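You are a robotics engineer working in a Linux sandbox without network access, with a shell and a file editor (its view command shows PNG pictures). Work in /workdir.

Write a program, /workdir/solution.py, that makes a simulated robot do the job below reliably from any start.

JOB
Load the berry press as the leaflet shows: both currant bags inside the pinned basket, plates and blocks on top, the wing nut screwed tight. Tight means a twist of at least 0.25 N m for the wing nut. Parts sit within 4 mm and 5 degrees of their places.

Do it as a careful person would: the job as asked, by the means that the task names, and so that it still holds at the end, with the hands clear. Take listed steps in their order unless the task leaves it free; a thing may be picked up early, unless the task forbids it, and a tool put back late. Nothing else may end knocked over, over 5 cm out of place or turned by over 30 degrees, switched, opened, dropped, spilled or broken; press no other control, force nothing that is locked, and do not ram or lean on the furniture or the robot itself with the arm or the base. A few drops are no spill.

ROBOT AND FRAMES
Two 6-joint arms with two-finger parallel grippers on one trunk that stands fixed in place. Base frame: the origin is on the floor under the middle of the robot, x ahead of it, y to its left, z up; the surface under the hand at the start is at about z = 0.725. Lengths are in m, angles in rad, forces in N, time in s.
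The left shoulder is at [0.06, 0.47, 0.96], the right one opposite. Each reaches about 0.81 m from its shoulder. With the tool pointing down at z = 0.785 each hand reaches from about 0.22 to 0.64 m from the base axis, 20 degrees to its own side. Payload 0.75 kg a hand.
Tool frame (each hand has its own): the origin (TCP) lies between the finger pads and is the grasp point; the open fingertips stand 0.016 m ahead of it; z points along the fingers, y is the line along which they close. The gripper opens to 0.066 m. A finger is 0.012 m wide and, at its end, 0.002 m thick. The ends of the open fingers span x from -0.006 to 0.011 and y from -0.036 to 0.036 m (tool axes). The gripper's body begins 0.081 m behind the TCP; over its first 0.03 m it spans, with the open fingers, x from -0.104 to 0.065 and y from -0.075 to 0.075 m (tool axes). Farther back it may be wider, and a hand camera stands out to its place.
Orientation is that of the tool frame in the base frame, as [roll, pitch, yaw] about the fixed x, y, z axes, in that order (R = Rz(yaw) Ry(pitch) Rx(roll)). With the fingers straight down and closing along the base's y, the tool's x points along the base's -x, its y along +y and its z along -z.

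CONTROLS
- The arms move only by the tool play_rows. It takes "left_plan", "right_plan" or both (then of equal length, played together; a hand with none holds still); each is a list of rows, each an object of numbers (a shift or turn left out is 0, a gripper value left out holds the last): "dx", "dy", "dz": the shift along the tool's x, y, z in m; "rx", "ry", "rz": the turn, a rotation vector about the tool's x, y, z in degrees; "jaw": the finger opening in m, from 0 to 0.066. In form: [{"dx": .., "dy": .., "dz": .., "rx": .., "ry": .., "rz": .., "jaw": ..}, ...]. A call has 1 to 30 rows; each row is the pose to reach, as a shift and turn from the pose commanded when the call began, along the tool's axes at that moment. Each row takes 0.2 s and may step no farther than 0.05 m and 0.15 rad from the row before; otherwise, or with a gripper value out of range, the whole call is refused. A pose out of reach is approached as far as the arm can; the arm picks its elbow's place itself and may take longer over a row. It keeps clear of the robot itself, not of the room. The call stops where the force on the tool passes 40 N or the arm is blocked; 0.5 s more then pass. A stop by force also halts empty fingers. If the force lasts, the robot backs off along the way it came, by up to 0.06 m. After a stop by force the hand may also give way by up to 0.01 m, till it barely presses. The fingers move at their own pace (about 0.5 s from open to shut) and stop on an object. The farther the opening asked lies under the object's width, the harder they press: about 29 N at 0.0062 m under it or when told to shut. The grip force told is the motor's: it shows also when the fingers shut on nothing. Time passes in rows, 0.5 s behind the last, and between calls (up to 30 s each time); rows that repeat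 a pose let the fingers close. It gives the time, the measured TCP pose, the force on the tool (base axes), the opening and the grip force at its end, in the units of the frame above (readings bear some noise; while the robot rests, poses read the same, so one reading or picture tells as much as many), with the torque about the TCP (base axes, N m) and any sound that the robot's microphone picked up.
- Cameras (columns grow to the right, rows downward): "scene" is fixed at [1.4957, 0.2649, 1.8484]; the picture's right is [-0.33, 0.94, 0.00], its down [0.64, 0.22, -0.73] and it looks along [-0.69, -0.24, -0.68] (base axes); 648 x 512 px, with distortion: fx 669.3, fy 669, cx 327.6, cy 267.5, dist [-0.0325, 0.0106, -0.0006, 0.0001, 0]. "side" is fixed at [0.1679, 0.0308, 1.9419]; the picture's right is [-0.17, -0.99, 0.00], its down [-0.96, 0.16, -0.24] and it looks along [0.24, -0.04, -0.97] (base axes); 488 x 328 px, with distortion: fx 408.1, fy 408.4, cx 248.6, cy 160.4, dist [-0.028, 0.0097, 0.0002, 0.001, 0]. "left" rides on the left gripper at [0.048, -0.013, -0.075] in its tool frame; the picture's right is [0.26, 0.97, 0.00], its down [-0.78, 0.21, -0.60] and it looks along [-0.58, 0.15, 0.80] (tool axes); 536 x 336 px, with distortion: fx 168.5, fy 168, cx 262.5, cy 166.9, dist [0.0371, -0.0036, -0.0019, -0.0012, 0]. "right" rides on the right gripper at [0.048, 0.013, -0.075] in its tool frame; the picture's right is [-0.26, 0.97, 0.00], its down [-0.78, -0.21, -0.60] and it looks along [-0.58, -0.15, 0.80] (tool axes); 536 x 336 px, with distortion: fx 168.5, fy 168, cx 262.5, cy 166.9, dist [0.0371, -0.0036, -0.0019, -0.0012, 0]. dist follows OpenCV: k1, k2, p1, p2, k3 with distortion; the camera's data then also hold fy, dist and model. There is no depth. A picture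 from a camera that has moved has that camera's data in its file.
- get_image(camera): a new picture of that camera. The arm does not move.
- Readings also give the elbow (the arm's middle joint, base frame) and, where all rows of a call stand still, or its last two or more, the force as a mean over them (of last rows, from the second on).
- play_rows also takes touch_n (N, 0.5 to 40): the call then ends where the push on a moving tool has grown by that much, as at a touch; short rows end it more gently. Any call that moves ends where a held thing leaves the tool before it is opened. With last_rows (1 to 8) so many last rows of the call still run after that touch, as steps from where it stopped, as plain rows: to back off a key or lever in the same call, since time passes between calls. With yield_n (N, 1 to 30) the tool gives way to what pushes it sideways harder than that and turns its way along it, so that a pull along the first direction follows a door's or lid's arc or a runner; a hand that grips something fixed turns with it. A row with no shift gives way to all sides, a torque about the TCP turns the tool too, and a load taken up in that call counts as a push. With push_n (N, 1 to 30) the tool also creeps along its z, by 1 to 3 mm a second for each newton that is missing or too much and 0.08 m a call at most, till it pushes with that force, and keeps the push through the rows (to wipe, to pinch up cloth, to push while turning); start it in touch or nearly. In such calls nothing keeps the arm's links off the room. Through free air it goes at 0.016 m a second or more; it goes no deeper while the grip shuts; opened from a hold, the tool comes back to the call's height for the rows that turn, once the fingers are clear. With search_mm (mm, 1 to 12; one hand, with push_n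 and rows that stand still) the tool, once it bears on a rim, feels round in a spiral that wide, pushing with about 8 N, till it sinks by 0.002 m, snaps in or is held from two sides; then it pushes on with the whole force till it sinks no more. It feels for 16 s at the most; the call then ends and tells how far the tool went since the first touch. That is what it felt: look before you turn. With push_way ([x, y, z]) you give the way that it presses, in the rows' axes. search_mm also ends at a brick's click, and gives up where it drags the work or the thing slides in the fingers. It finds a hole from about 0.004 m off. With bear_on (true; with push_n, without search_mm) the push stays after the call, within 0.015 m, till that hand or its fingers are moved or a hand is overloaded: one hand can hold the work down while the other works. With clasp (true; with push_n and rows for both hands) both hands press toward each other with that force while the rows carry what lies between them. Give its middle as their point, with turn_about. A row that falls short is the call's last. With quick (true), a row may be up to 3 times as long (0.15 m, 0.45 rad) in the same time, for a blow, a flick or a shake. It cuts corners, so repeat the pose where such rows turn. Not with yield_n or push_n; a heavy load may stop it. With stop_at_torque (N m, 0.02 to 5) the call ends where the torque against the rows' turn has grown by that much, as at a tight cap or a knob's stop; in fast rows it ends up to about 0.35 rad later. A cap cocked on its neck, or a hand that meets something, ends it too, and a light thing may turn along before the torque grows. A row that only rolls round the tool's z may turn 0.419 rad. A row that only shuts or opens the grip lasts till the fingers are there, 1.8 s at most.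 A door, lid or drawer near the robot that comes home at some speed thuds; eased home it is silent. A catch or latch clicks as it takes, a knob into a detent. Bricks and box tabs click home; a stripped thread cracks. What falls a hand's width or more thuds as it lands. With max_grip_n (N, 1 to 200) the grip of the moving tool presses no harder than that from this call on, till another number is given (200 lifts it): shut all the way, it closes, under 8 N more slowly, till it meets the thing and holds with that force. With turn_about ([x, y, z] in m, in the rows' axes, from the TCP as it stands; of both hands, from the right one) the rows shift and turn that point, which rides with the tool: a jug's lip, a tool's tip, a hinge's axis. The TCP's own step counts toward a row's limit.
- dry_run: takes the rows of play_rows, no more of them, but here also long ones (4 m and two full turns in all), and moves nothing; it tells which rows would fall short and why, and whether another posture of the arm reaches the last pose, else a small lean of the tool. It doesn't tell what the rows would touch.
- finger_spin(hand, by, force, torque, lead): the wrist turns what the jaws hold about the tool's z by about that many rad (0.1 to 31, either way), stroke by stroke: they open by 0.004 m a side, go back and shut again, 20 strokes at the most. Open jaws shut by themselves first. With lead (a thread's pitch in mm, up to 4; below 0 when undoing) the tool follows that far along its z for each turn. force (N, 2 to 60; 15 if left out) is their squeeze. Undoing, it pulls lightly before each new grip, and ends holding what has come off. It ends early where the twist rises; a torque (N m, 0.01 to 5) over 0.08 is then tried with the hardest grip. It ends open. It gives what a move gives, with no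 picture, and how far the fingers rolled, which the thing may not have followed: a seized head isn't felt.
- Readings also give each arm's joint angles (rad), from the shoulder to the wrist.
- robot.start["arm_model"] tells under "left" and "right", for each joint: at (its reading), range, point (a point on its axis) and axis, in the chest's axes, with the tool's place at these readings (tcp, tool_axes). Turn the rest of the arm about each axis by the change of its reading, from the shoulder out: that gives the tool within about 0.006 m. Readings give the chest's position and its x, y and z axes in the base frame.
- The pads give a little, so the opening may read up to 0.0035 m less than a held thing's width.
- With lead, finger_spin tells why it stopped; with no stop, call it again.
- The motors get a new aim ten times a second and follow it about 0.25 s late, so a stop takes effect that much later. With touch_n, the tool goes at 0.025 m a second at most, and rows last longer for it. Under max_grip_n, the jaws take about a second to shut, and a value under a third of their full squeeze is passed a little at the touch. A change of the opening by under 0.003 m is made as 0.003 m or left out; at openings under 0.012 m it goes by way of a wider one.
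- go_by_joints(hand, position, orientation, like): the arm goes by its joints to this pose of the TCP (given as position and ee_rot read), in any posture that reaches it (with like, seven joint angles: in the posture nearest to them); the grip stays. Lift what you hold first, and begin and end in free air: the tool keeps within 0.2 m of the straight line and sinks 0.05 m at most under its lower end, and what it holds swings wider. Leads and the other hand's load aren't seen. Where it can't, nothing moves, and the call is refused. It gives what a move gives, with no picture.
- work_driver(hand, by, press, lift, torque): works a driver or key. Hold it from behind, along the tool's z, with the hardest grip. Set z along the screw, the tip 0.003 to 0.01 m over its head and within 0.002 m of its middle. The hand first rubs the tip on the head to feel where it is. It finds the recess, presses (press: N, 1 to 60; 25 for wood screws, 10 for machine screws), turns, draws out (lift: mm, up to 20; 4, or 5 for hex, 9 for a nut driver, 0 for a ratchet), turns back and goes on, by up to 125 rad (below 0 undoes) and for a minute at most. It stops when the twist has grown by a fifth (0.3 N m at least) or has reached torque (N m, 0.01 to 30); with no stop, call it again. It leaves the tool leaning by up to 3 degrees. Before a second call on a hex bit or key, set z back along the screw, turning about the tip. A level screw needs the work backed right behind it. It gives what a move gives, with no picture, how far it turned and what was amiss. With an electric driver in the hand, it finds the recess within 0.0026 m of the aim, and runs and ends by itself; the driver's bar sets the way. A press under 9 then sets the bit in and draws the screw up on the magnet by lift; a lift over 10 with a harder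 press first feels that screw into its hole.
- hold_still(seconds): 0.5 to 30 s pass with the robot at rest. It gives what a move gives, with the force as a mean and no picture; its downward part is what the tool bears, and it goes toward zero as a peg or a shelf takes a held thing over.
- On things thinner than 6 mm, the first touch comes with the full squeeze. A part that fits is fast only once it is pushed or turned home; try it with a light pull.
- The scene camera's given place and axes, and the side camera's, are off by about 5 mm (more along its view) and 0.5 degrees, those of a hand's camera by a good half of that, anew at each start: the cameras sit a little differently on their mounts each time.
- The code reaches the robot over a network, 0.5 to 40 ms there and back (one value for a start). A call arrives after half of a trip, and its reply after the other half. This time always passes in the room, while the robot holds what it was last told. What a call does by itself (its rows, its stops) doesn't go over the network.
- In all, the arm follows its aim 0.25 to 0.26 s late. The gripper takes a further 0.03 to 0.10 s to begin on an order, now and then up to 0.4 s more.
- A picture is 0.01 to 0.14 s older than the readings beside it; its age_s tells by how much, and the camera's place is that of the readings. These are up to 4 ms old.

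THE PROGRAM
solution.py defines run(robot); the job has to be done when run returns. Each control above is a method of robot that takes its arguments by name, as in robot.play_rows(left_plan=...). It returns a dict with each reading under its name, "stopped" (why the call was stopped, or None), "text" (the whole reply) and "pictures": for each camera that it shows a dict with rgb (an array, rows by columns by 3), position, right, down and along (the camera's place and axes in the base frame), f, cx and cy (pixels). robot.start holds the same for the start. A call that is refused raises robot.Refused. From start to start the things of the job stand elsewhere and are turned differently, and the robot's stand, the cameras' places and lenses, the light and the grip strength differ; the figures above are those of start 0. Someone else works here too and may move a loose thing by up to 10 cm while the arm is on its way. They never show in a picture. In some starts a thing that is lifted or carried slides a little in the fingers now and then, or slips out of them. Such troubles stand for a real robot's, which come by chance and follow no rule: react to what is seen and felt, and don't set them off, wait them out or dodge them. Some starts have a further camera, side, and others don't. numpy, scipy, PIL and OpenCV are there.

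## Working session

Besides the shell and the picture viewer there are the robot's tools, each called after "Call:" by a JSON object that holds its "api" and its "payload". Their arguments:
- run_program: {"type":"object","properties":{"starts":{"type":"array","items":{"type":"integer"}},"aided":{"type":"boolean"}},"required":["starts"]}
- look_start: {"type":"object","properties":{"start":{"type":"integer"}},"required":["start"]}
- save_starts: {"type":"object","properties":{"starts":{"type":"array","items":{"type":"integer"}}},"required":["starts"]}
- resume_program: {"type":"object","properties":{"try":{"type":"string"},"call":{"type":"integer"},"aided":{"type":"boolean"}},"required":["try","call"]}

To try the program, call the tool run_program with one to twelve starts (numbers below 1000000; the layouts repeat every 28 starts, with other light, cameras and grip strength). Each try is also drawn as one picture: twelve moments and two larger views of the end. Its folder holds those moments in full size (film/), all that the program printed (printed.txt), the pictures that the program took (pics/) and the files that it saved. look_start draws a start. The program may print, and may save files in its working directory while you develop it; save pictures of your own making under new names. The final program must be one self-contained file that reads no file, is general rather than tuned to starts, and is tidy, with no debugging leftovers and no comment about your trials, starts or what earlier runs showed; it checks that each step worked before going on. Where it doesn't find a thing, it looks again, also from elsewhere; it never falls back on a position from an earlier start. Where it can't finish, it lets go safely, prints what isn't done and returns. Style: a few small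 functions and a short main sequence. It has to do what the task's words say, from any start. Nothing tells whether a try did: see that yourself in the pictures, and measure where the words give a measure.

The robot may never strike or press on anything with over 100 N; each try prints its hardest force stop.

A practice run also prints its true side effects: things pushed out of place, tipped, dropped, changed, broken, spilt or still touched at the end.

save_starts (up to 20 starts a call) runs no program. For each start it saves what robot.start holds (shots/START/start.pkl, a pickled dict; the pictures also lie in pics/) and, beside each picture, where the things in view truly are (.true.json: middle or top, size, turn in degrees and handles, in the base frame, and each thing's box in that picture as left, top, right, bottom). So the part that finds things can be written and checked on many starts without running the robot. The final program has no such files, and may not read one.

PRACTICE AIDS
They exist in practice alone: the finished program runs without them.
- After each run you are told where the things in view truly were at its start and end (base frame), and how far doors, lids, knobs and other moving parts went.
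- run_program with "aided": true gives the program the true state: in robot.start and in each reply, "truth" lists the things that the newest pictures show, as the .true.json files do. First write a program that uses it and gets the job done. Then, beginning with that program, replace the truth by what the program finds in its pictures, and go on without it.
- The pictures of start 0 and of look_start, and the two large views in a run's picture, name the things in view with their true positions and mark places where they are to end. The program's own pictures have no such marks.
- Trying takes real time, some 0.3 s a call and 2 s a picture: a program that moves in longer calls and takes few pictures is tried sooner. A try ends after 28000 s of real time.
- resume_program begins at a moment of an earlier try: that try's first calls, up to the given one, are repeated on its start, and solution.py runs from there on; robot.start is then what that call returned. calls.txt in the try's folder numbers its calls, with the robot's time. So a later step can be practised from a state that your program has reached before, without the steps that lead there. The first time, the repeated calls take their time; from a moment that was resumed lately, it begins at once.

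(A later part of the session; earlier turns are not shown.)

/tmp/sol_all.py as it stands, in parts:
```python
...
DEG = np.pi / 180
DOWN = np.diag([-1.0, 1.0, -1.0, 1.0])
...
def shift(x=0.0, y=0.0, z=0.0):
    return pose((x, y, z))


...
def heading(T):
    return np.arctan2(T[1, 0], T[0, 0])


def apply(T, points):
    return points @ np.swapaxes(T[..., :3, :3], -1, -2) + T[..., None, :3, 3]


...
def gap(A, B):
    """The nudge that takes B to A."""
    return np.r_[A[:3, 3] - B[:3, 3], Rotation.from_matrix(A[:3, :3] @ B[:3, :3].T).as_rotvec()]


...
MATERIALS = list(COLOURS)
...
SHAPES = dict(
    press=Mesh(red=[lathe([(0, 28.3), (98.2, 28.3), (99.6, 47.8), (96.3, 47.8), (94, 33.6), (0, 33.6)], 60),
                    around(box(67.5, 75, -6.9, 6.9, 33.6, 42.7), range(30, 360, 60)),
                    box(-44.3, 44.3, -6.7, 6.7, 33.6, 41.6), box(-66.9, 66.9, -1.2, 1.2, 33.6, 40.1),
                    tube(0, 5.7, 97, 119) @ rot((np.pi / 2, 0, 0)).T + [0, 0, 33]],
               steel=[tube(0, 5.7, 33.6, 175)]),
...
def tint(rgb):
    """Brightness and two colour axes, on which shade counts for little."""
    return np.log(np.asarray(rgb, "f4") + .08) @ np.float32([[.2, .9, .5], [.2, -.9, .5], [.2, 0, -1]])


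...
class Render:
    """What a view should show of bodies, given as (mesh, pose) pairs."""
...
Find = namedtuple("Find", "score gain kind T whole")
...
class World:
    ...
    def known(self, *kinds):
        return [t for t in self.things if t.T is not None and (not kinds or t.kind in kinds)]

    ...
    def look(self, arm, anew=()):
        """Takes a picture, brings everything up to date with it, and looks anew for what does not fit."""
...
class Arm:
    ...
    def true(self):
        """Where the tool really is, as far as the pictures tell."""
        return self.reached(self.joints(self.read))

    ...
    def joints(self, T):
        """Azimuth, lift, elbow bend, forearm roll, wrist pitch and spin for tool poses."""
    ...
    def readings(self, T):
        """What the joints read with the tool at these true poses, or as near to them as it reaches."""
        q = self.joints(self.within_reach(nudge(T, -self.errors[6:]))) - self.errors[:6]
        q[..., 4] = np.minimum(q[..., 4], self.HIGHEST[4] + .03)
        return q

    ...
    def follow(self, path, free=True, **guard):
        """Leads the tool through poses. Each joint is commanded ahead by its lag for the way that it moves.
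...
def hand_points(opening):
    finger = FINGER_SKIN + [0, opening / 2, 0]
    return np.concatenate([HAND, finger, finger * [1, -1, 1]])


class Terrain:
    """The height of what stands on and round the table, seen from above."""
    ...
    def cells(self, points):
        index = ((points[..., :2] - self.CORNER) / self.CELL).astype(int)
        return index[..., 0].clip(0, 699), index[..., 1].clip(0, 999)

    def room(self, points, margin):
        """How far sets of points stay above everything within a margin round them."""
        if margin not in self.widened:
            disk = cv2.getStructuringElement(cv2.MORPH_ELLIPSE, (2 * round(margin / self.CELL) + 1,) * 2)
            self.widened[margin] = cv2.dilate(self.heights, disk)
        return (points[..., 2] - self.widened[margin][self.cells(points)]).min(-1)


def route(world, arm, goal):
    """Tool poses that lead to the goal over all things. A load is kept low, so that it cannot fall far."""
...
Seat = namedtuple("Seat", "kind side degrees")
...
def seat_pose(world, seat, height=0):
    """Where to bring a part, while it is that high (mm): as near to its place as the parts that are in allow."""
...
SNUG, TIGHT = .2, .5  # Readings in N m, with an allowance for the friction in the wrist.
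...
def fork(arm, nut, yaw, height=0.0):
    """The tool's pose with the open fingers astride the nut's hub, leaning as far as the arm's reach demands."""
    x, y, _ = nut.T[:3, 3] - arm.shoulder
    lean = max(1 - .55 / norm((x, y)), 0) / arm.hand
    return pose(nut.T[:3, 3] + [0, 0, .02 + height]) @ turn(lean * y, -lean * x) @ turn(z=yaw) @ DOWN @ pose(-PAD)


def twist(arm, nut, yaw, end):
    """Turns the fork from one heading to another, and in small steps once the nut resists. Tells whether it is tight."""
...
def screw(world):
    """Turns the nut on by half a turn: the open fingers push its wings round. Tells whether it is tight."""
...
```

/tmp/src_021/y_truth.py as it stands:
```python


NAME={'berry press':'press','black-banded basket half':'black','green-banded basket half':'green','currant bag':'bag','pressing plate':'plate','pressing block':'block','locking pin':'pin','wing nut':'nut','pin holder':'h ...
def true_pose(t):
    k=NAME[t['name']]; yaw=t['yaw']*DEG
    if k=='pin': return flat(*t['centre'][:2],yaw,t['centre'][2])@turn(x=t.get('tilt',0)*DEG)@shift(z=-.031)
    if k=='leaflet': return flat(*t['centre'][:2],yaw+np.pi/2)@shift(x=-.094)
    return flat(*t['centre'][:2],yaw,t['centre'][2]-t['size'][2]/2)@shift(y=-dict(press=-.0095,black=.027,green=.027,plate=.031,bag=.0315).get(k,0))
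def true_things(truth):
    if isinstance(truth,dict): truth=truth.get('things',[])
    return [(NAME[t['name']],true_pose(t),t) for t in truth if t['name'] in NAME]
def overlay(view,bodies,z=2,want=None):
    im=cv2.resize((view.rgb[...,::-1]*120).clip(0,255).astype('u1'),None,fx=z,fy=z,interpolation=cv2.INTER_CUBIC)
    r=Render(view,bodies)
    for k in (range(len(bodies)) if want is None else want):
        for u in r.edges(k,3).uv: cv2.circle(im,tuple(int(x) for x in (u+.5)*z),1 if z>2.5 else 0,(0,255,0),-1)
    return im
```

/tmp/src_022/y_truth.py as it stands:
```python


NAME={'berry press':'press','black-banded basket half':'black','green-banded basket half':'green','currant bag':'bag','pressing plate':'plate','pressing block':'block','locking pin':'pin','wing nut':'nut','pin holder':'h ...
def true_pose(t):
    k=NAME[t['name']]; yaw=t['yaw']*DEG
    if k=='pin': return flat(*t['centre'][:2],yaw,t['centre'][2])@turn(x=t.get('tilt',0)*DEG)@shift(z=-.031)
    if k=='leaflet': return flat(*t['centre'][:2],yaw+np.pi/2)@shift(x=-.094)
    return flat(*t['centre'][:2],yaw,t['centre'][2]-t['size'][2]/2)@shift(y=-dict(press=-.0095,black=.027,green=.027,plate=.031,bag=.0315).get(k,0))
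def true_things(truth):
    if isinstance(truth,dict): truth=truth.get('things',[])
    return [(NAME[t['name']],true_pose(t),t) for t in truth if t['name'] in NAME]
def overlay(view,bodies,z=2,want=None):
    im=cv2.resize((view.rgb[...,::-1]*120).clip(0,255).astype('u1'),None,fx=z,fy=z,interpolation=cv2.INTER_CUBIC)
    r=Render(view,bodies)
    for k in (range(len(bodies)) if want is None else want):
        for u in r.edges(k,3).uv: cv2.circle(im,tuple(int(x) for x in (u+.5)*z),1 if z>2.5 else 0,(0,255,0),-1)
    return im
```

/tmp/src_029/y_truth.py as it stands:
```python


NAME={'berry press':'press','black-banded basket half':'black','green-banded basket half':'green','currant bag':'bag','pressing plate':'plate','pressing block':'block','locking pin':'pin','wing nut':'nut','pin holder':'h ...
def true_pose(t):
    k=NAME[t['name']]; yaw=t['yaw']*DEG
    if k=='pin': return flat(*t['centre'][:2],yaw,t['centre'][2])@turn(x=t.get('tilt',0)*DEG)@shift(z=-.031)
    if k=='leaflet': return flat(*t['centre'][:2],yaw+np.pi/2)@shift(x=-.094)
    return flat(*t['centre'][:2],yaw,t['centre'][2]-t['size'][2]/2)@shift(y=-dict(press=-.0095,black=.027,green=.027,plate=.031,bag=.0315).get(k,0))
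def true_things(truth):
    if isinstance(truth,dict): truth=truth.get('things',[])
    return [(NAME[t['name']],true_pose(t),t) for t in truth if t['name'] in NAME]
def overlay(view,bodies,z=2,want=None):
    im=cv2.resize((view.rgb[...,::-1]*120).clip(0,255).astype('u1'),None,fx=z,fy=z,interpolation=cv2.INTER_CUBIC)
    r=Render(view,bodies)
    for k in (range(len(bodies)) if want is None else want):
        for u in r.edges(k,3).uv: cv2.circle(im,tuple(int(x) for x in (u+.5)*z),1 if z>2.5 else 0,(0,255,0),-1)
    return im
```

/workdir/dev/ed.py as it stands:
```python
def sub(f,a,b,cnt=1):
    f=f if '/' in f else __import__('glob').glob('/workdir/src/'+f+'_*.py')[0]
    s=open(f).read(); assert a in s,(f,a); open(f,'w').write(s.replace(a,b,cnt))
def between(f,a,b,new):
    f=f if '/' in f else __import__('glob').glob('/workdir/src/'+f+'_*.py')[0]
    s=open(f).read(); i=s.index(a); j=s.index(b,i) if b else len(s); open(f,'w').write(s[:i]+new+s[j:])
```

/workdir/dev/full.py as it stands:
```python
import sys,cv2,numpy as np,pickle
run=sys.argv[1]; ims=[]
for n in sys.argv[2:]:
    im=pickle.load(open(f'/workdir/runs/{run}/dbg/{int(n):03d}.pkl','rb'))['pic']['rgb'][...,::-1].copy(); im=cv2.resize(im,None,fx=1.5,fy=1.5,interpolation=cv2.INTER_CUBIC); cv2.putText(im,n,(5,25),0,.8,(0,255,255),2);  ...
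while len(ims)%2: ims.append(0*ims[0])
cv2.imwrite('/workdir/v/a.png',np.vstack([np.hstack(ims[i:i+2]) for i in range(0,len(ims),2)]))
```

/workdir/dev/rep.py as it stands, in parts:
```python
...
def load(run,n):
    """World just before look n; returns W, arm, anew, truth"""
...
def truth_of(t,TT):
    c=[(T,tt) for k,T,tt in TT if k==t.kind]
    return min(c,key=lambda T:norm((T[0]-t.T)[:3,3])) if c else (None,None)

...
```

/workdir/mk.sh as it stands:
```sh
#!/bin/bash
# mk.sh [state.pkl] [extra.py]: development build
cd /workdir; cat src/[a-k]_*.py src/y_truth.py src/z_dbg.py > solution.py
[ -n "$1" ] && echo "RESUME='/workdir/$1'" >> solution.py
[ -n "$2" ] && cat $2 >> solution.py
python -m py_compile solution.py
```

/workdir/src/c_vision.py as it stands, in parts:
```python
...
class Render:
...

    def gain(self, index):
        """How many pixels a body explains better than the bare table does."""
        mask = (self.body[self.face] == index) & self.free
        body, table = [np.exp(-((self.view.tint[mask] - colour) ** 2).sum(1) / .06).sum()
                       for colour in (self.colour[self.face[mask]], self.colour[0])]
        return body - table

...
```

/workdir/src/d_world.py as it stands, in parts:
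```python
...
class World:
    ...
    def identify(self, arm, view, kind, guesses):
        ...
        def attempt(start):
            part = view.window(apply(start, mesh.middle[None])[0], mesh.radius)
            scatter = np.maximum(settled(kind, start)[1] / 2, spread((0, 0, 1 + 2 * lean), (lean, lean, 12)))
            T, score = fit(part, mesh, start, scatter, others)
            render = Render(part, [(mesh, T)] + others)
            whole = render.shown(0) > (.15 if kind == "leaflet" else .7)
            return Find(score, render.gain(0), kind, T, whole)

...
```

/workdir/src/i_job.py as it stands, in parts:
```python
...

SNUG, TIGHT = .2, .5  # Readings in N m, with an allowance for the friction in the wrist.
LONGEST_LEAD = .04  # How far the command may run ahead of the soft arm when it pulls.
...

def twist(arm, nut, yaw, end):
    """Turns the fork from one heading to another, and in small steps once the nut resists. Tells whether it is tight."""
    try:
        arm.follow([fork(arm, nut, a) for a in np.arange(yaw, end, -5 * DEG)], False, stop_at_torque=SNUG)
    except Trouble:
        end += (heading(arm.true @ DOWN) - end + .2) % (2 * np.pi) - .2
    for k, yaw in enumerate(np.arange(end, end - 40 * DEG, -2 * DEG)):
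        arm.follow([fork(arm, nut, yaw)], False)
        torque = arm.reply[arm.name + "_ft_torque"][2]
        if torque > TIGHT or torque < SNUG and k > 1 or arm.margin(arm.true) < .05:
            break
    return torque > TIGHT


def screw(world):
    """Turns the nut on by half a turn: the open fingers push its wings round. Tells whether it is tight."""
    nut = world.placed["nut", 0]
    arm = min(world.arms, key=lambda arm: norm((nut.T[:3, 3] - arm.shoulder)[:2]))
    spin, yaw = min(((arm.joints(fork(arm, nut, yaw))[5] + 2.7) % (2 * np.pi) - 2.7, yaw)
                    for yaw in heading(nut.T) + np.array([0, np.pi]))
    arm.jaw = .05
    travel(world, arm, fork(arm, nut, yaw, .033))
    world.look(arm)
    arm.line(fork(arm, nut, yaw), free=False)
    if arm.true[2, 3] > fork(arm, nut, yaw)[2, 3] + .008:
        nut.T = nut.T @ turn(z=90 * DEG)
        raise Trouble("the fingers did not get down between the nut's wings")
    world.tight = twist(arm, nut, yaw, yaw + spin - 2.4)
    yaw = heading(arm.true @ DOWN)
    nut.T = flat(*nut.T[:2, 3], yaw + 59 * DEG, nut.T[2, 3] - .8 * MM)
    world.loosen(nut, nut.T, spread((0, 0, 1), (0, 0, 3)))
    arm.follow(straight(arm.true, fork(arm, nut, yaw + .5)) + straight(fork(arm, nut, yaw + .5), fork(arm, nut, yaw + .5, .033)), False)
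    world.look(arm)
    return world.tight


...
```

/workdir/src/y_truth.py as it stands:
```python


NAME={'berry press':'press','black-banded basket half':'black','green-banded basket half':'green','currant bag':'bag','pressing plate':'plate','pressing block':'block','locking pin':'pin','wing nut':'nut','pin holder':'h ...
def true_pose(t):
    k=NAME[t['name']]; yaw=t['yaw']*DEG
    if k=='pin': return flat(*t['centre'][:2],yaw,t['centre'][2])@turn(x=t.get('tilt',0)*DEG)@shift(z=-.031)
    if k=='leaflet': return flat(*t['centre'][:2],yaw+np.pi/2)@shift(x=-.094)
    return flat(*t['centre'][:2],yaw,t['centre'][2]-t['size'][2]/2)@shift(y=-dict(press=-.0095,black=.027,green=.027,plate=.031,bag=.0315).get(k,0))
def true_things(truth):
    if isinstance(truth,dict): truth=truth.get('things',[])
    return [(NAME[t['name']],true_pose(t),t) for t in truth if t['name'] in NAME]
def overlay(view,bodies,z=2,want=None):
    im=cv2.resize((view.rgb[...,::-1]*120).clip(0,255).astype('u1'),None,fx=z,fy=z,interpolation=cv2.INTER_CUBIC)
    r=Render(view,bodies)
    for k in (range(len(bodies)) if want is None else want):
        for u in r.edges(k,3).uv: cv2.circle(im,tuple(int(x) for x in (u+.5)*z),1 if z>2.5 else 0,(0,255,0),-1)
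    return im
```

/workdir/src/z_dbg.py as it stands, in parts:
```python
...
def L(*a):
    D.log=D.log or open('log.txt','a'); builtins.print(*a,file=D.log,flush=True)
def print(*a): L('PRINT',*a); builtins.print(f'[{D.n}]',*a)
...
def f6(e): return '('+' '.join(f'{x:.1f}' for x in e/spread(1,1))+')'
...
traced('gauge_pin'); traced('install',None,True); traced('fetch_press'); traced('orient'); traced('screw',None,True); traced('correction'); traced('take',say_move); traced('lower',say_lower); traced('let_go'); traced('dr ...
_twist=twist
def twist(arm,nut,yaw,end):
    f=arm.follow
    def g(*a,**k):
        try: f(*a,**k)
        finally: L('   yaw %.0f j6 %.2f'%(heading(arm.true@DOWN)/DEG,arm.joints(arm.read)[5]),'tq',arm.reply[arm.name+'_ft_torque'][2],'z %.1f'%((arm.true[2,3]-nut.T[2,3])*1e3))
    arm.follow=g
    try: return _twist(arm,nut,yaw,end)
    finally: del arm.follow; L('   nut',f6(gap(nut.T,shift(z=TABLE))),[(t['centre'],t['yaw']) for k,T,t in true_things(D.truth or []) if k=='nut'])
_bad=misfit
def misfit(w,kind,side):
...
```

```bash
cd /workdir && cat > /tmp/e.py <<'E'
from ed import *
sub('c','''    def gain(self, index):''','''    def green(self, index):
        """Whether the picture is green where a body should be."""
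        mask = ((self.body == index) & (self.material == MATERIALS.index("green")))[self.face] & self.free
        return (self.view.tint[mask][:, 1] < -.13).sum() > .15 * mask.sum()

    def gain(self, index):''')
sub('d','''            return Find(score, render.gain(0), kind, T, whole)''','''            if whole and kind in ("black", "green"):
                score *= Render(part, [(SHAPES["green"], T)] + others).green(0) == (kind == "green")
            return Find(score, render.gain(0), kind, T, whole)''')
between('i','def twist(','def screw(','''def twist(arm, nut, yaw, end):
    """Turns the fork from one heading to another, step by step once the nut resists. Tells whether it is tight."""
    def torque(headings, **guard):
        arm.follow([fork(arm, nut, a) for a in headings], False, **guard)
        return arm.reply[arm.name + "_ft_torque"][2]

    headings = np.arange(yaw, end, -2 * DEG)
    with suppress(Trouble):
        if all(torque(part, stop_at_torque=SNUG) < SNUG for part in np.array_split(headings, len(headings) // 29 + 1)):
            return False
    yaw = end + (heading(arm.true @ DOWN) - end + .2) % (2 * np.pi) - .2
    return any(torque([a]) > TIGHT for a in np.arange(yaw, end - 15 * DEG, -1.5 * DEG))


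''')
E
./py /tmp/e.py; ./mk.sh; W=210 ./lg 030_start211 76 130 | cut -c1-190; W=210 ./lg 030_start211 190 200
```

```text
 76 l [ 426 -118 143] w9.1 *gre:.54 hand (-4.2 0.2 -1.6 5.7 2.3 -5.6) goal (1.2 -0.8 14.6 0.3 -0.0 0.4)
 77 l [ 425 -119 128] w9.0 *gre:.53 hand (-4.2 0.2 -1.6 5.7 2.3 -5.6) goal (0.4 -1.7 -0.4 0.0 0.0 0.5)
 78 l [ 425 -119 128] w9.1 *gre:.54 hand (-4.2 0.2 -1.6 5.7 2.3 -5.6) goal (0.2 -1.9 -0.6 -0.3 0.2 0.2)
>> let_go c192 
 79 l [ 425 -119 182] w31.1
>> install c195 
>> correction c195 
 80 l [443 -35 246] w66.0
 81 l [448 -18 238] w66.0
 seat green 1 .25 est(0.9 -0.6 32.8 -0.1 0.2 179.8) true(-0.3 -1.6 34.5 0.0 0.0 180.0) tilt 0
 82 l [463 266 171] w66.0
>> take c202 pin left cost 2.1 seat (1, 160) contact [ 0. 0. 52.] toolz [-0.0, -0.91, -0.42] spare 0.016 rough False
 83 l [457 262 66] w32.0
 84 l [459 260 33] w32.0
PRINT Trying again: the fingers did not get round the pin
>> recover c207 
>> let_go c207 
>> install c212 
>> correction c212 
 85 l [441 -34 243] w65.7
 86 l [449 -17 238] w65.7
 seat green 1 .31 est(0.9 -0.5 32.8 0.0 -0.0 179.7) true(-0.3 -1.6 34.5 0.0 0.0 180.0) tilt 0
 87 l [583 394 169] w65.7
>> take c219 pin left cost 2.4 seat (0, 20) contact [ 0. 0. 52.] toolz [-0.0, -0.91, -0.42] spare 0.016 rough False
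 88 l [565 396 69] w31.7
 89 l [562 395 35] w31.7
 90 l [563 394 48] w14.7 *pin:.34 hand (0.8 -0.4 1.2 0.3 -0.1 -0.1)
>> gauge_pin c228 
 91 l [544 -74 270] w14.7 *pin:.38 hand (0.8 -0.4 1.2 0.3 -0.1 -0.1)
 92 l [543 -76 248] w14.7 *pin:.38 hand (0.8 -0.4 1.2 0.3 -0.1 -0.1)
 93 l [543 -74 221] w14.7 *pin:.36 hand (0.8 -0.4 1.2 0.3 -0.1 -0.1)
>> lower c236 
 94 l [542 -73 198] w14.7 *pin:.33 hand (0.8 -0.4 1.2 0.3 -0.1 -0.1) goal (0.3 1.9 45.4 0.0 -0.1 0.5)
 95 l [544 -74 195] w14.7 *pin:.33 hand (0.8 -0.4 1.2 0.3 -0.1 -0.1) goal (1.3 1.6 43.1 0.3 -0.1 0.5)
 96 l [543 -74 195] w14.7 *pin:.35 hand (0.8 -0.4 1.2 0.3 -0.1 -0.1) goal (1.1 2.1 42.9 0.4 -0.0 0.5)
 97 l [543 -75 198] w14.7 *pin:.37 hand (0.8 -0.4 1.2 0.3 -0.1 -0.1) goal (0.7 0.0 45.3 0.1 -0.2 -0.0)
 98 l [542 -75 187] w14.7 *pin:.27 hand (0.8 -0.4 1.2 0.3 -0.1 -0.1) goal (-0.5 -0.4 35.3 -0.3 0.2 0.1)
 99 l [542 -75 171] w14.7 *pin:.28 hand (0.8 -0.4 1.2 0.3 -0.1 -0.1) goal (-0.7 0.0 19.0 -0.1 0.4 0.3)
100 l [543 -76 153] w14.7 *pin:.28 hand (0.8 -0.4 1.2 0.3 -0.1 -0.1) goal (0.1 -1.5 0.5 -0.3 0.3 0.1)
>> let_go c250 
101 l [544 -77 205] w36.7
>> install c253 
>> correction c253 
102 l [445 -36 246] w65.7
103 l [448 -18 236] w65.7
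 seat pin 0 .35 est(79.2 -0.7 91.7 -1.3 -0.4 20.0) true(77.4 0.3 92.5 0.0 0.0 23.0) tilt 0
104 l [460 267 168] w65.7
>> take c260 pin left cost 3.1 seat (1, 260) contact [ 0. 0. 52.] toolz [-0.0, -0.91, -0.42] spare 0.016 rough False
105 l [458 260 67] w31.7
106 l [459 259 35] w31.7
PRINT Trying again: the fingers did not get round the pin
>> recover c265 
>> let_go c265 
>> install c269 
>> correction c269 
107 l [443 -35 244] w66.0
108 l [448 -18 238] w66.0
 seat pin 0 .37 est(79.5 -0.8 91.9 -1.2 -0.7 19.8) true(77.4 0.3 92.5 0.0 0.0 23.0) tilt 0
109 l [460 266 170] w66.0
>> take c275 pin left cost 3.6 seat None contact [ 0. 0. 51.] toolz [-0.0, -0.98, 0.17] spare 0.016 rough True
110 l [453 264 71] w32.0
111 l [452 264 39] w32.0
112 l [452 262 50] w14.7 *pin:.32 hand (-0.3 -1.2 0.2 0.1 -0.0 0.2)
>> lower c283 
113 l [412 238 50] w14.7 *pin:.32 hand (-0.3 -1.2 0.2 0.1 -0.0 0.2) goal (0.5 -1.0 30.8 0.2 -0.2 0.3)
114 l [411 238 30] w14.7 *pin:.20 hand (-0.3 -1.2 0.2 0.1 -0.0 0.2) goal (0.1 -0.8 10.7 -0.1 -0.2 -0.1)
115 l [410 238 19] w14.7 *pin:.21 hand (-0.3 -1.2 0.2 0.1 -0.0 0.1) goal (-0.9 -0.1 -0.1 0.2 0.1 -0.1)
>> let_go c289 
116 l [410 240 70] w36.7
>> install c292 
>> correction c292 
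117 l [443 -34 238] w65.7
118 l [449 -18 235] w65.7
 seat pin 0 .37 est(79.7 -1.6 92.0 -1.5 -1.2 19.6) true(77.4 0.3 92.5 0.0 0.0 23.0) tilt 0
119 l [423 238 169] w65.7
>> take c299 pin left cost 2.5 seat (1, 260) contact [ 0. 0. 52.] toolz [-0.0, -0.75, -0.66] spare 0.016 rough False
120 l [412 228 64] w31.7
121 l [414 228 32] w31.7
122 l [414 226 42] w14.6 *pin:.17 hand (0.3 -0.2 2.8 -0.0 0.1 0.2)
>> gauge_pin c307 
123 l [381 -68 274] w14.5 *pin:.17 hand (0.3 -0.2 2.8 -0.1 0.1 0.2)
124 l [384 -67 248] w14.5 *pin:.22 hand (0.3 -0.2 2.8 -0.1 0.1 0.2)
125 l [384 -67 224] w14.5 *pin:.20 hand (0.3 -0.2 2.8 -0.1 0.1 0.3)
>> lower c314 
126 l [384 -67 202] w14.5 *pin:.19 hand (0.3 -0.2 2.8 -0.1 0.1 0.3) goal (0.7 -0.2 46.6 -0.0 0.1 0.2)
127 l [383 -67 190] w14.5 *pin:.14 hand (0.3 -0.2 2.8 -0.1 0.1 0.3) goal (-0.1 -0.7 34.5 -0.1 0.1 0.2)
128 l [383 -67 174] w14.5 *pin:.15 hand (0.3 -0.2 2.8 -0.1 0.1 0.3) goal (-0.8 -0.7 18.9 -0.1 0.1 0.1)
129 l [384 -67 156] w14.5 *pin:.19 hand (0.3 -0.2 2.8 -0.1 0.1 0.3) goal (0.0 -0.9 0.9 -0.3 -0.0 -0.3)
>> let_go c322 
130 l [384 -67 207] w36.5
>> install c325 
>> correction c325 
190 r [445 -91 160] w21.1 *blo:.27 hand (-0.6 -0.2 -1.3 -0.2 0.1 -0.8) goal (0.7 -0.2 0.2 0.3 -0.2 -0.1)
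>> let_go c476 
191 r [443 -92 210] w27.1
>> install c479 
>> correction c479 
192 r [ 475 -107 245] w66.0
193 r [457 -82 250] w66.0
 seat block 0 .29 est(21.3 -0.5 133.5 -0.2 0.3 -178.6) true(21.2 0.4 134.5 -0.0 -0.0 -178.0) tilt 0
 seat block 1 .40 est(-20.0 -0.7 133.0 -1.1 -0.5 -179.1) true(-19.9 -0.2 134.5 -0.0 -0.0 -178.0) tilt 0
194 l [638 287 171] w66.0
>> take c488 nut left cost 1.2 seat (0, 100) contact [ 0. 0. 25.] toolz [-0.5, -0.29, -0.82] spare 0.016 rough False
195 l [683 291 86] w47.0
196 l [683 290 54] w47.0
197 l [683 292 51] w29.7 *nut:.43 hand (-1.3 0.7 -1.6 0.0 -0.8 -0.3)
>> lower c496 
STOP play_rows stopped in row 18 (left hand): the force on the tool passed its limit at 40 N (the readings are from after the stop); the commanded pose is now the measured one
PRINT Trying again: the left arm was stopped: stopped in row 18 (left hand): the force on the tool passed its limit at 40 N (the readings are from after the stop); the commanded pose is now the measured one
>> recover c498 
>> lower c498 
198 l [673 304 55] w29.7 *nut:.41 hand (-1.3 0.7 -1.6 0.0 -0.8 -0.3) goal (-5.4 1.8 20.5 0.5 0.9 -0.1)
199 l [674 303 38] w29.7 *nut:.39 hand (-1.3 0.7 -1.6 0.0 -0.8 -0.3) goal (-4.0 1.2 4.3 0.4 0.5 -0.5)
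200 l [678 303 34] w29.7 *nut:.46 hand (-1.3 0.7 -1.6 0.0 -0.8 -0.3) goal (0.7 0.6 0.3 0.1 -0.1 -0.1)
>> let_go c504 
>> install c506 
>> correction c506 
```

```bash
cd /workdir && awk '$1>=486 && $1<=506' runs/030_start211/forces.txt; awk '$1>=200 && $1<=212' runs/030_start211/forces.txt; python dev/full.py 030_start211 84 106 197 198; cat > /tmp/t.py <<'E'
from rep import *
W,arm,anew,TT=load('030_start211',198)
print([(t.kind,(t.T[:3,3]*1000).round()) for t in W.known('leaflet','holder','nut')]); print(arm.joints(arm.read))
W,arm,anew,TT=load('030_start211',197); print(arm.joints(arm.read))
W,arm,anew,TT=load('030_start211',84); v=W.look(arm)
for t in W.known('pin','holder','nut'): print(t.kind,f6(gap(t.T,truth_of(t,TT)[0])), (t.T[:3,3]*1000).round())
pin=min(W.known('pin'),key=lambda t:norm(t.middle-arm.true[:3,3]))
tool=shift(z=-.018)@arm.true
P=apply(tool,hand_points(.032)); T=Terrain(W,[pin])
for m in (.0015,.003,.0045,.0075): print(m,T.room(P,m))
r=P[:,2]-T.widened[.0075][T.cells(P)]; k=np.argsort(r)[:5]; print(hand_points(.032)[k]*1000,r[k]*1000)
E
./py /tmp/t.py
```

```text
486 193 [7 1 2]
487 193 [-12   5  -1]
489 194 [-10   2   2]
491 195 [-14   1   3]
493 196 [-10   3   3]
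494 196 [-10   1   3]
495 196 [ 18  -2 -10]
497 197 [ 5 -4 -1]
499 197 [ 9 -3 -9]
501 198 [-10   2   1]
503 199 [-14   3   4]
505 200 [2 0 0]
506 200 [ 7 -1 -4]
201 81 [ 8 -5 -2]
203 82 [-6  4  3]
205 83 [-2  2  2]
207 84 [-11   5  13]
208 84 [-15   8  13]
209 84 [-4  1 12]
210 84 [-9  4 10]
211 84 [ 2 -2  0]
212 84 [ 4 -1 -4]
[('leaflet', array([799., -40., 726.])), ('holder', array([549., 286., 725.])), ('nut', array([685., 290., 742.]))]
[-0.15  0.4   0.87 -0.56  0.76  1.06]
[-0.14  0.28  0.64 -0.58  0.94  1.18]
holder (3.0 -0.8 -0.0 0.1 -0.0 -0.3) [543. 284. 725.]
nut (3.2 -1.3 -0.5 -0.0 0.0 180.0) [685. 288. 725.]
pin (4.2 -0.5 -0.1 0.0 0.0 0.1) [621. 376. 733.]
pin (3.4 0.0 -0.2 -0.0 0.0 -0.4) [414. 300. 733.]
0.0015 0.00040972195257682475
0.003 0.0004070397435619322
0.0045 -0.005997986189736237
0.0075 -0.009204522469907661
[[ -9.6   28.34 -15.  ]
 [-10.6   30.02 -19.  ]
 [-10.6   26.95 -19.  ]
 [-11.6   28.26 -23.  ]
 [-12.6   33.39 -27.  ]] [-9.2  -6.01 -5.98 -2.78  0.4 ]
```

View /workdir/v/a.png

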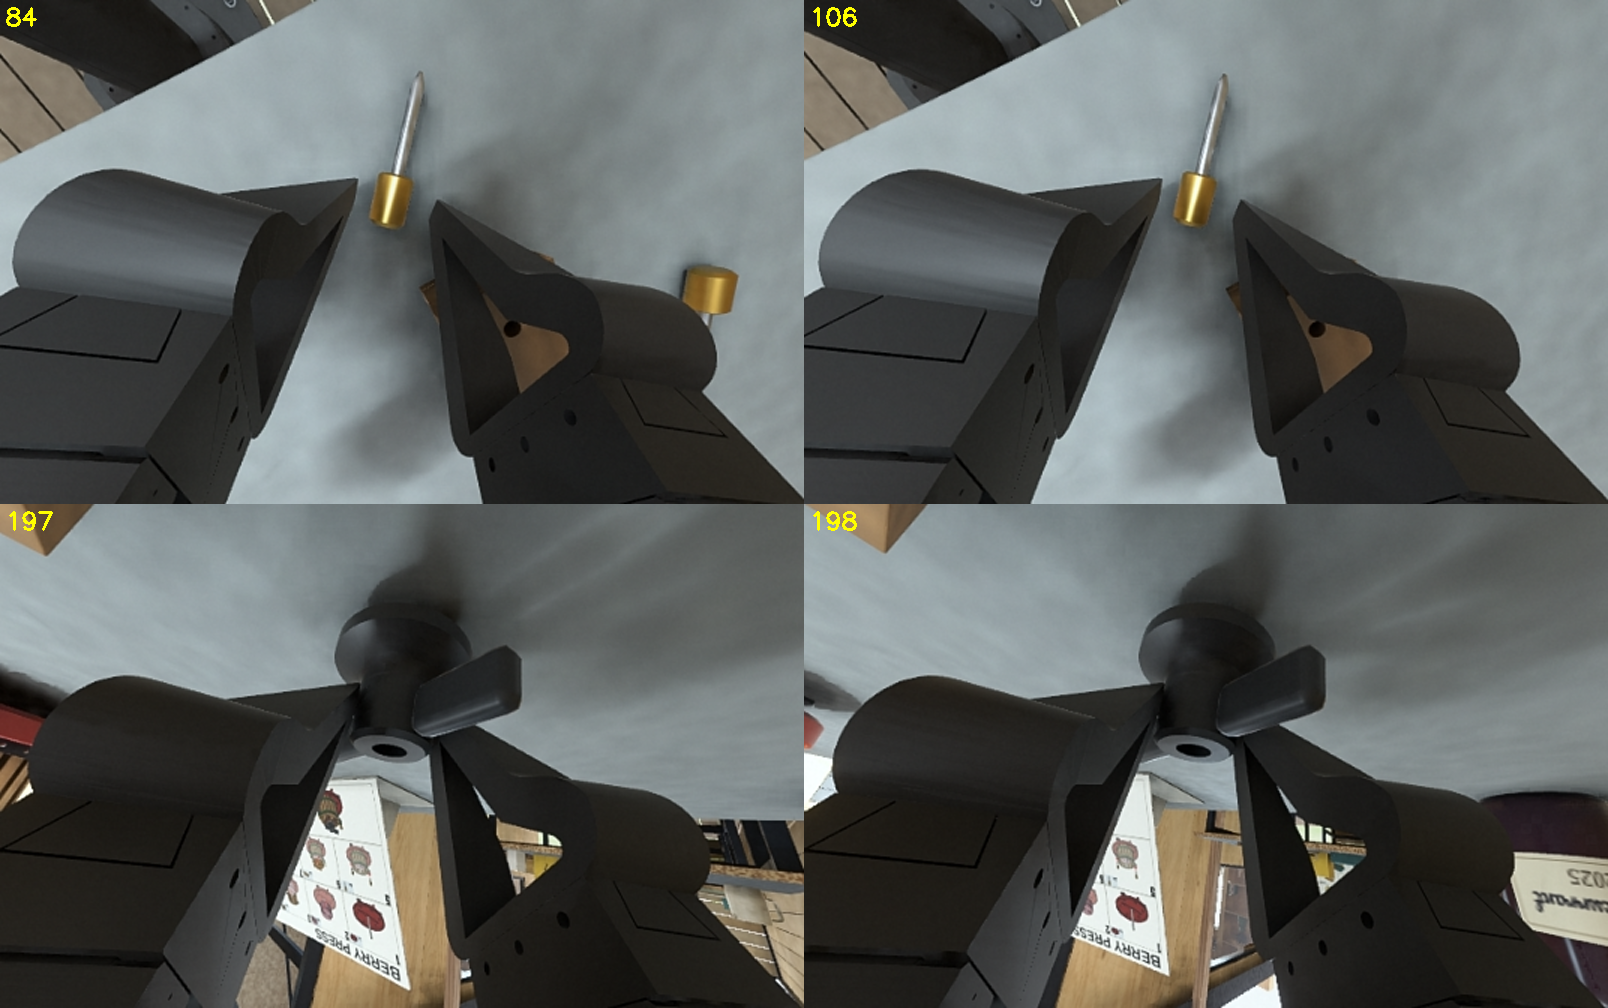

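```bash
cd /workdir && cat > /tmp/t.py <<'E'
from rep import *
W,arm,anew,TT=load('030_start211',197); W.look(arm)
goal=shift(z=.028)@seat_pose(W,Seat('nut',0,100),28)@inv(arm.in_hand)
path=route(W,arm,goal)
for k,T in enumerate(path[:30]): print(k+1,(T[:3,3]*1000).round(),arm.readings(T))
E
./py /tmp/t.py; grep -h "STOP" runs/030_*/log.txt | grep -v -E "torque grew|left the tool" | cut -c1-120
```

```text
1 [683. 292. 780.] [-0.14  0.29  0.64 -0.58  0.95  1.17]
2 [683. 292. 784.] [-0.14  0.3   0.64 -0.58  0.95  1.17]
3 [683. 290. 784.] [-0.15  0.3   0.64 -0.57  0.95  1.16]
4 [682. 284. 784.] [-0.16  0.3   0.64 -0.57  0.95  1.15]
5 [679. 273. 785.] [-0.18  0.29  0.63 -0.55  0.95  1.12]
6 [676. 258. 785.] [-0.21  0.29  0.63 -0.54  0.94  1.09]
7 [671. 240. 785.] [-0.24  0.29  0.62 -0.52  0.94  1.05]
8 [665. 218. 785.] [-0.28  0.29  0.61 -0.49  0.93  0.99]
9 [656. 194. 786.] [-0.33  0.29  0.61 -0.46  0.92  0.94]
10 [646. 168. 786.] [-0.38  0.29  0.61 -0.43  0.9   0.87]
11 [634. 140. 786.] [-0.43  0.29  0.61 -0.4   0.88  0.8 ]
12 [619. 111. 786.] [-0.49  0.3   0.61 -0.36  0.86  0.72]
13 [605.  86. 794.] [-0.54  0.31  0.61 -0.33  0.85  0.65]
14 [596.  73. 824.] [-0.57  0.36  0.61 -0.29  0.89  0.58]
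15 [588.  60. 855.] [-0.6   0.4   0.58 -0.26  0.94  0.52]
16 [578.  45. 883.] [-0.63  0.43  0.54 -0.22  0.99  0.46]
17 [565.  29. 908.] [-0.67  0.45  0.5  -0.19  1.04  0.39]
18 [552.  12. 929.] [-0.71  0.46  0.45 -0.16  1.09  0.33]
19 [536.  -6. 943.] [-0.75  0.47  0.42 -0.13  1.11  0.26]
20 [520. -23. 953.] [-0.79  0.48  0.41 -0.1   1.11  0.2 ]
21 [505. -37. 960.] [-0.83  0.48  0.4  -0.07  1.11  0.15]
22 [491. -50. 963.] [-0.86  0.49  0.42 -0.05  1.1   0.11]
23 [480. -60. 963.] [-0.89  0.51  0.44 -0.03  1.07  0.07]
24 [471. -67. 963.] [-0.91  0.51  0.46 -0.02  1.06  0.04]
25 [466. -71. 962.] [-0.92  0.52  0.47 -0.01  1.05  0.03]
26 [464. -72. 962.] [-0.93  0.52  0.47 -0.01  1.04  0.02]
27 [464. -72. 959.] [-0.93  0.52  0.48 -0.01  1.03  0.02]
28 [464. -72. 955.] [-0.93  0.52  0.5  -0.01  1.02  0.02]
STOP play_rows stopped in row 8 (right hand): the force on the tool passed its limit at 40 N (the readings are from afte
STOP play_rows stopped in row 18 (right hand): the arm was blocked (hand on something outside); the commanded pose is no
STOP play_rows stopped in row 19 (right hand): the arm was blocked (hand on something outside); the commanded pose is no
STOP play_rows stopped in row 17 (right hand): the arm was blocked (hand on something outside); the commanded pose is no
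STOP play_rows stopped in row 16 (right hand): the arm was blocked (hand on something outside); the commanded pose is no
STOP play_rows stopped in row 24 (right hand): the arm was blocked (hand on something outside); the commanded pose is no
STOP play_rows stopped in row 25 (left hand): the arm was blocked (hand on something outside); the commanded pose is now
STOP play_rows stopped in row 6 (right hand): the force on the tool passed its limit at 40 N (the readings are from afte
STOP play_rows stopped in row 18 (left hand): the force on the tool passed its limit at 40 N (the readings are from afte
STOP play_rows stopped in row 18 (right hand): the arm was blocked (hand on something outside); the commanded pose is no
STOP play_rows stopped in row 30 (right hand): the arm was blocked (hand on something outside); the commanded pose is no
STOP play_rows stopped in row 20 (right hand): the arm was blocked (hand on something outside); the commanded pose is no
STOP play_rows stopped in row 27 (right hand): the arm was blocked (hand on something outside); the commanded pose is no
```

```bash
cd /workdir && cat > /tmp/e.py <<'E'
from ed import *
between('i','def twist(','def screw(','''def twist(arm, nut, yaw, end):
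    """Turns the fork from one heading to another, in smaller steps once the nut resists. Tells whether it is tight."""
    torque = 0
    while yaw > end and torque < TIGHT:
        yaw -= (2 if torque > SNUG else 6) * DEG
        arm.follow([fork(arm, nut, yaw)], False)
        torque = arm.reply[arm.name + "_ft_torque"][2]
    return torque >= TIGHT


''')
sub('i','SNUG, TIGHT = .2, .5','SNUG, TIGHT = .18, .55')
sub('i','yaw + spin - 2.4','yaw + spin - 2.5')
between('z','_twist=twist','_bad=misfit','''_twist=twist
def twist(arm,nut,yaw,end):
    f=arm.follow; rec=[]
    def g(*a,**k):
        try: f(*a,**k)
        finally: rec.append('%.0f:%.2f'%(heading(arm.true@DOWN)/DEG,arm.reply[arm.name+'_ft_torque'][2]))
    arm.follow=g
    try: return _twist(arm,nut,yaw,end)
    finally: del arm.follow; L('   TQ',*rec)
''')
E
./py /tmp/e.py; ./mk.sh; cat > dev/endnut.py <<'E'
import pickle,glob,sys,re
for run in sorted(glob.glob('/workdir/runs/'+sys.argv[1])):
    log=open(run+'/log.txt').read(); parts=log.split('>> screw')[1:]
    mx=[max(float(x.split(':')[1]) for x in m.split()) for m in re.findall(r'TQ (.+)',log)]
    print(run[-8:],len(parts),mx)
    for part in parts[-int(sys.argv[2]):]:
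        out=[]
        for n in re.findall(r'^ *(\d+) c\d+',part,re.M):
            T=pickle.load(open(f'{run}/dbg/{int(n):03d}.pkl','rb'))['truth']; T=T.get('things') if isinstance(T,dict) else T
            g=lambda s:([t for t in T if t['name'].startswith(s)] or [dict(yaw=999,centre=[0,0,0])])[0]
            out.append(f"P{g('berry')['yaw']:.0f} N{(g('wing')['yaw']-g('berry')['yaw'])%360:.0f} z{g('wing')['centre'][2]*1000:.0f}")
        print('  ',' | '.join(out),'STOP' if 'STOP' in part else '    ',' '.join(' '.join(re.findall(r'TQ (.+)',part)).split()[-12:]).replace('0.','.'))
E
rm -rf runs/030_start2{04,06,07,08,09,10,12,13,14}/dbg runs/030_*/pics; cp -r src backup/src_031
```

```text
(no output)
```

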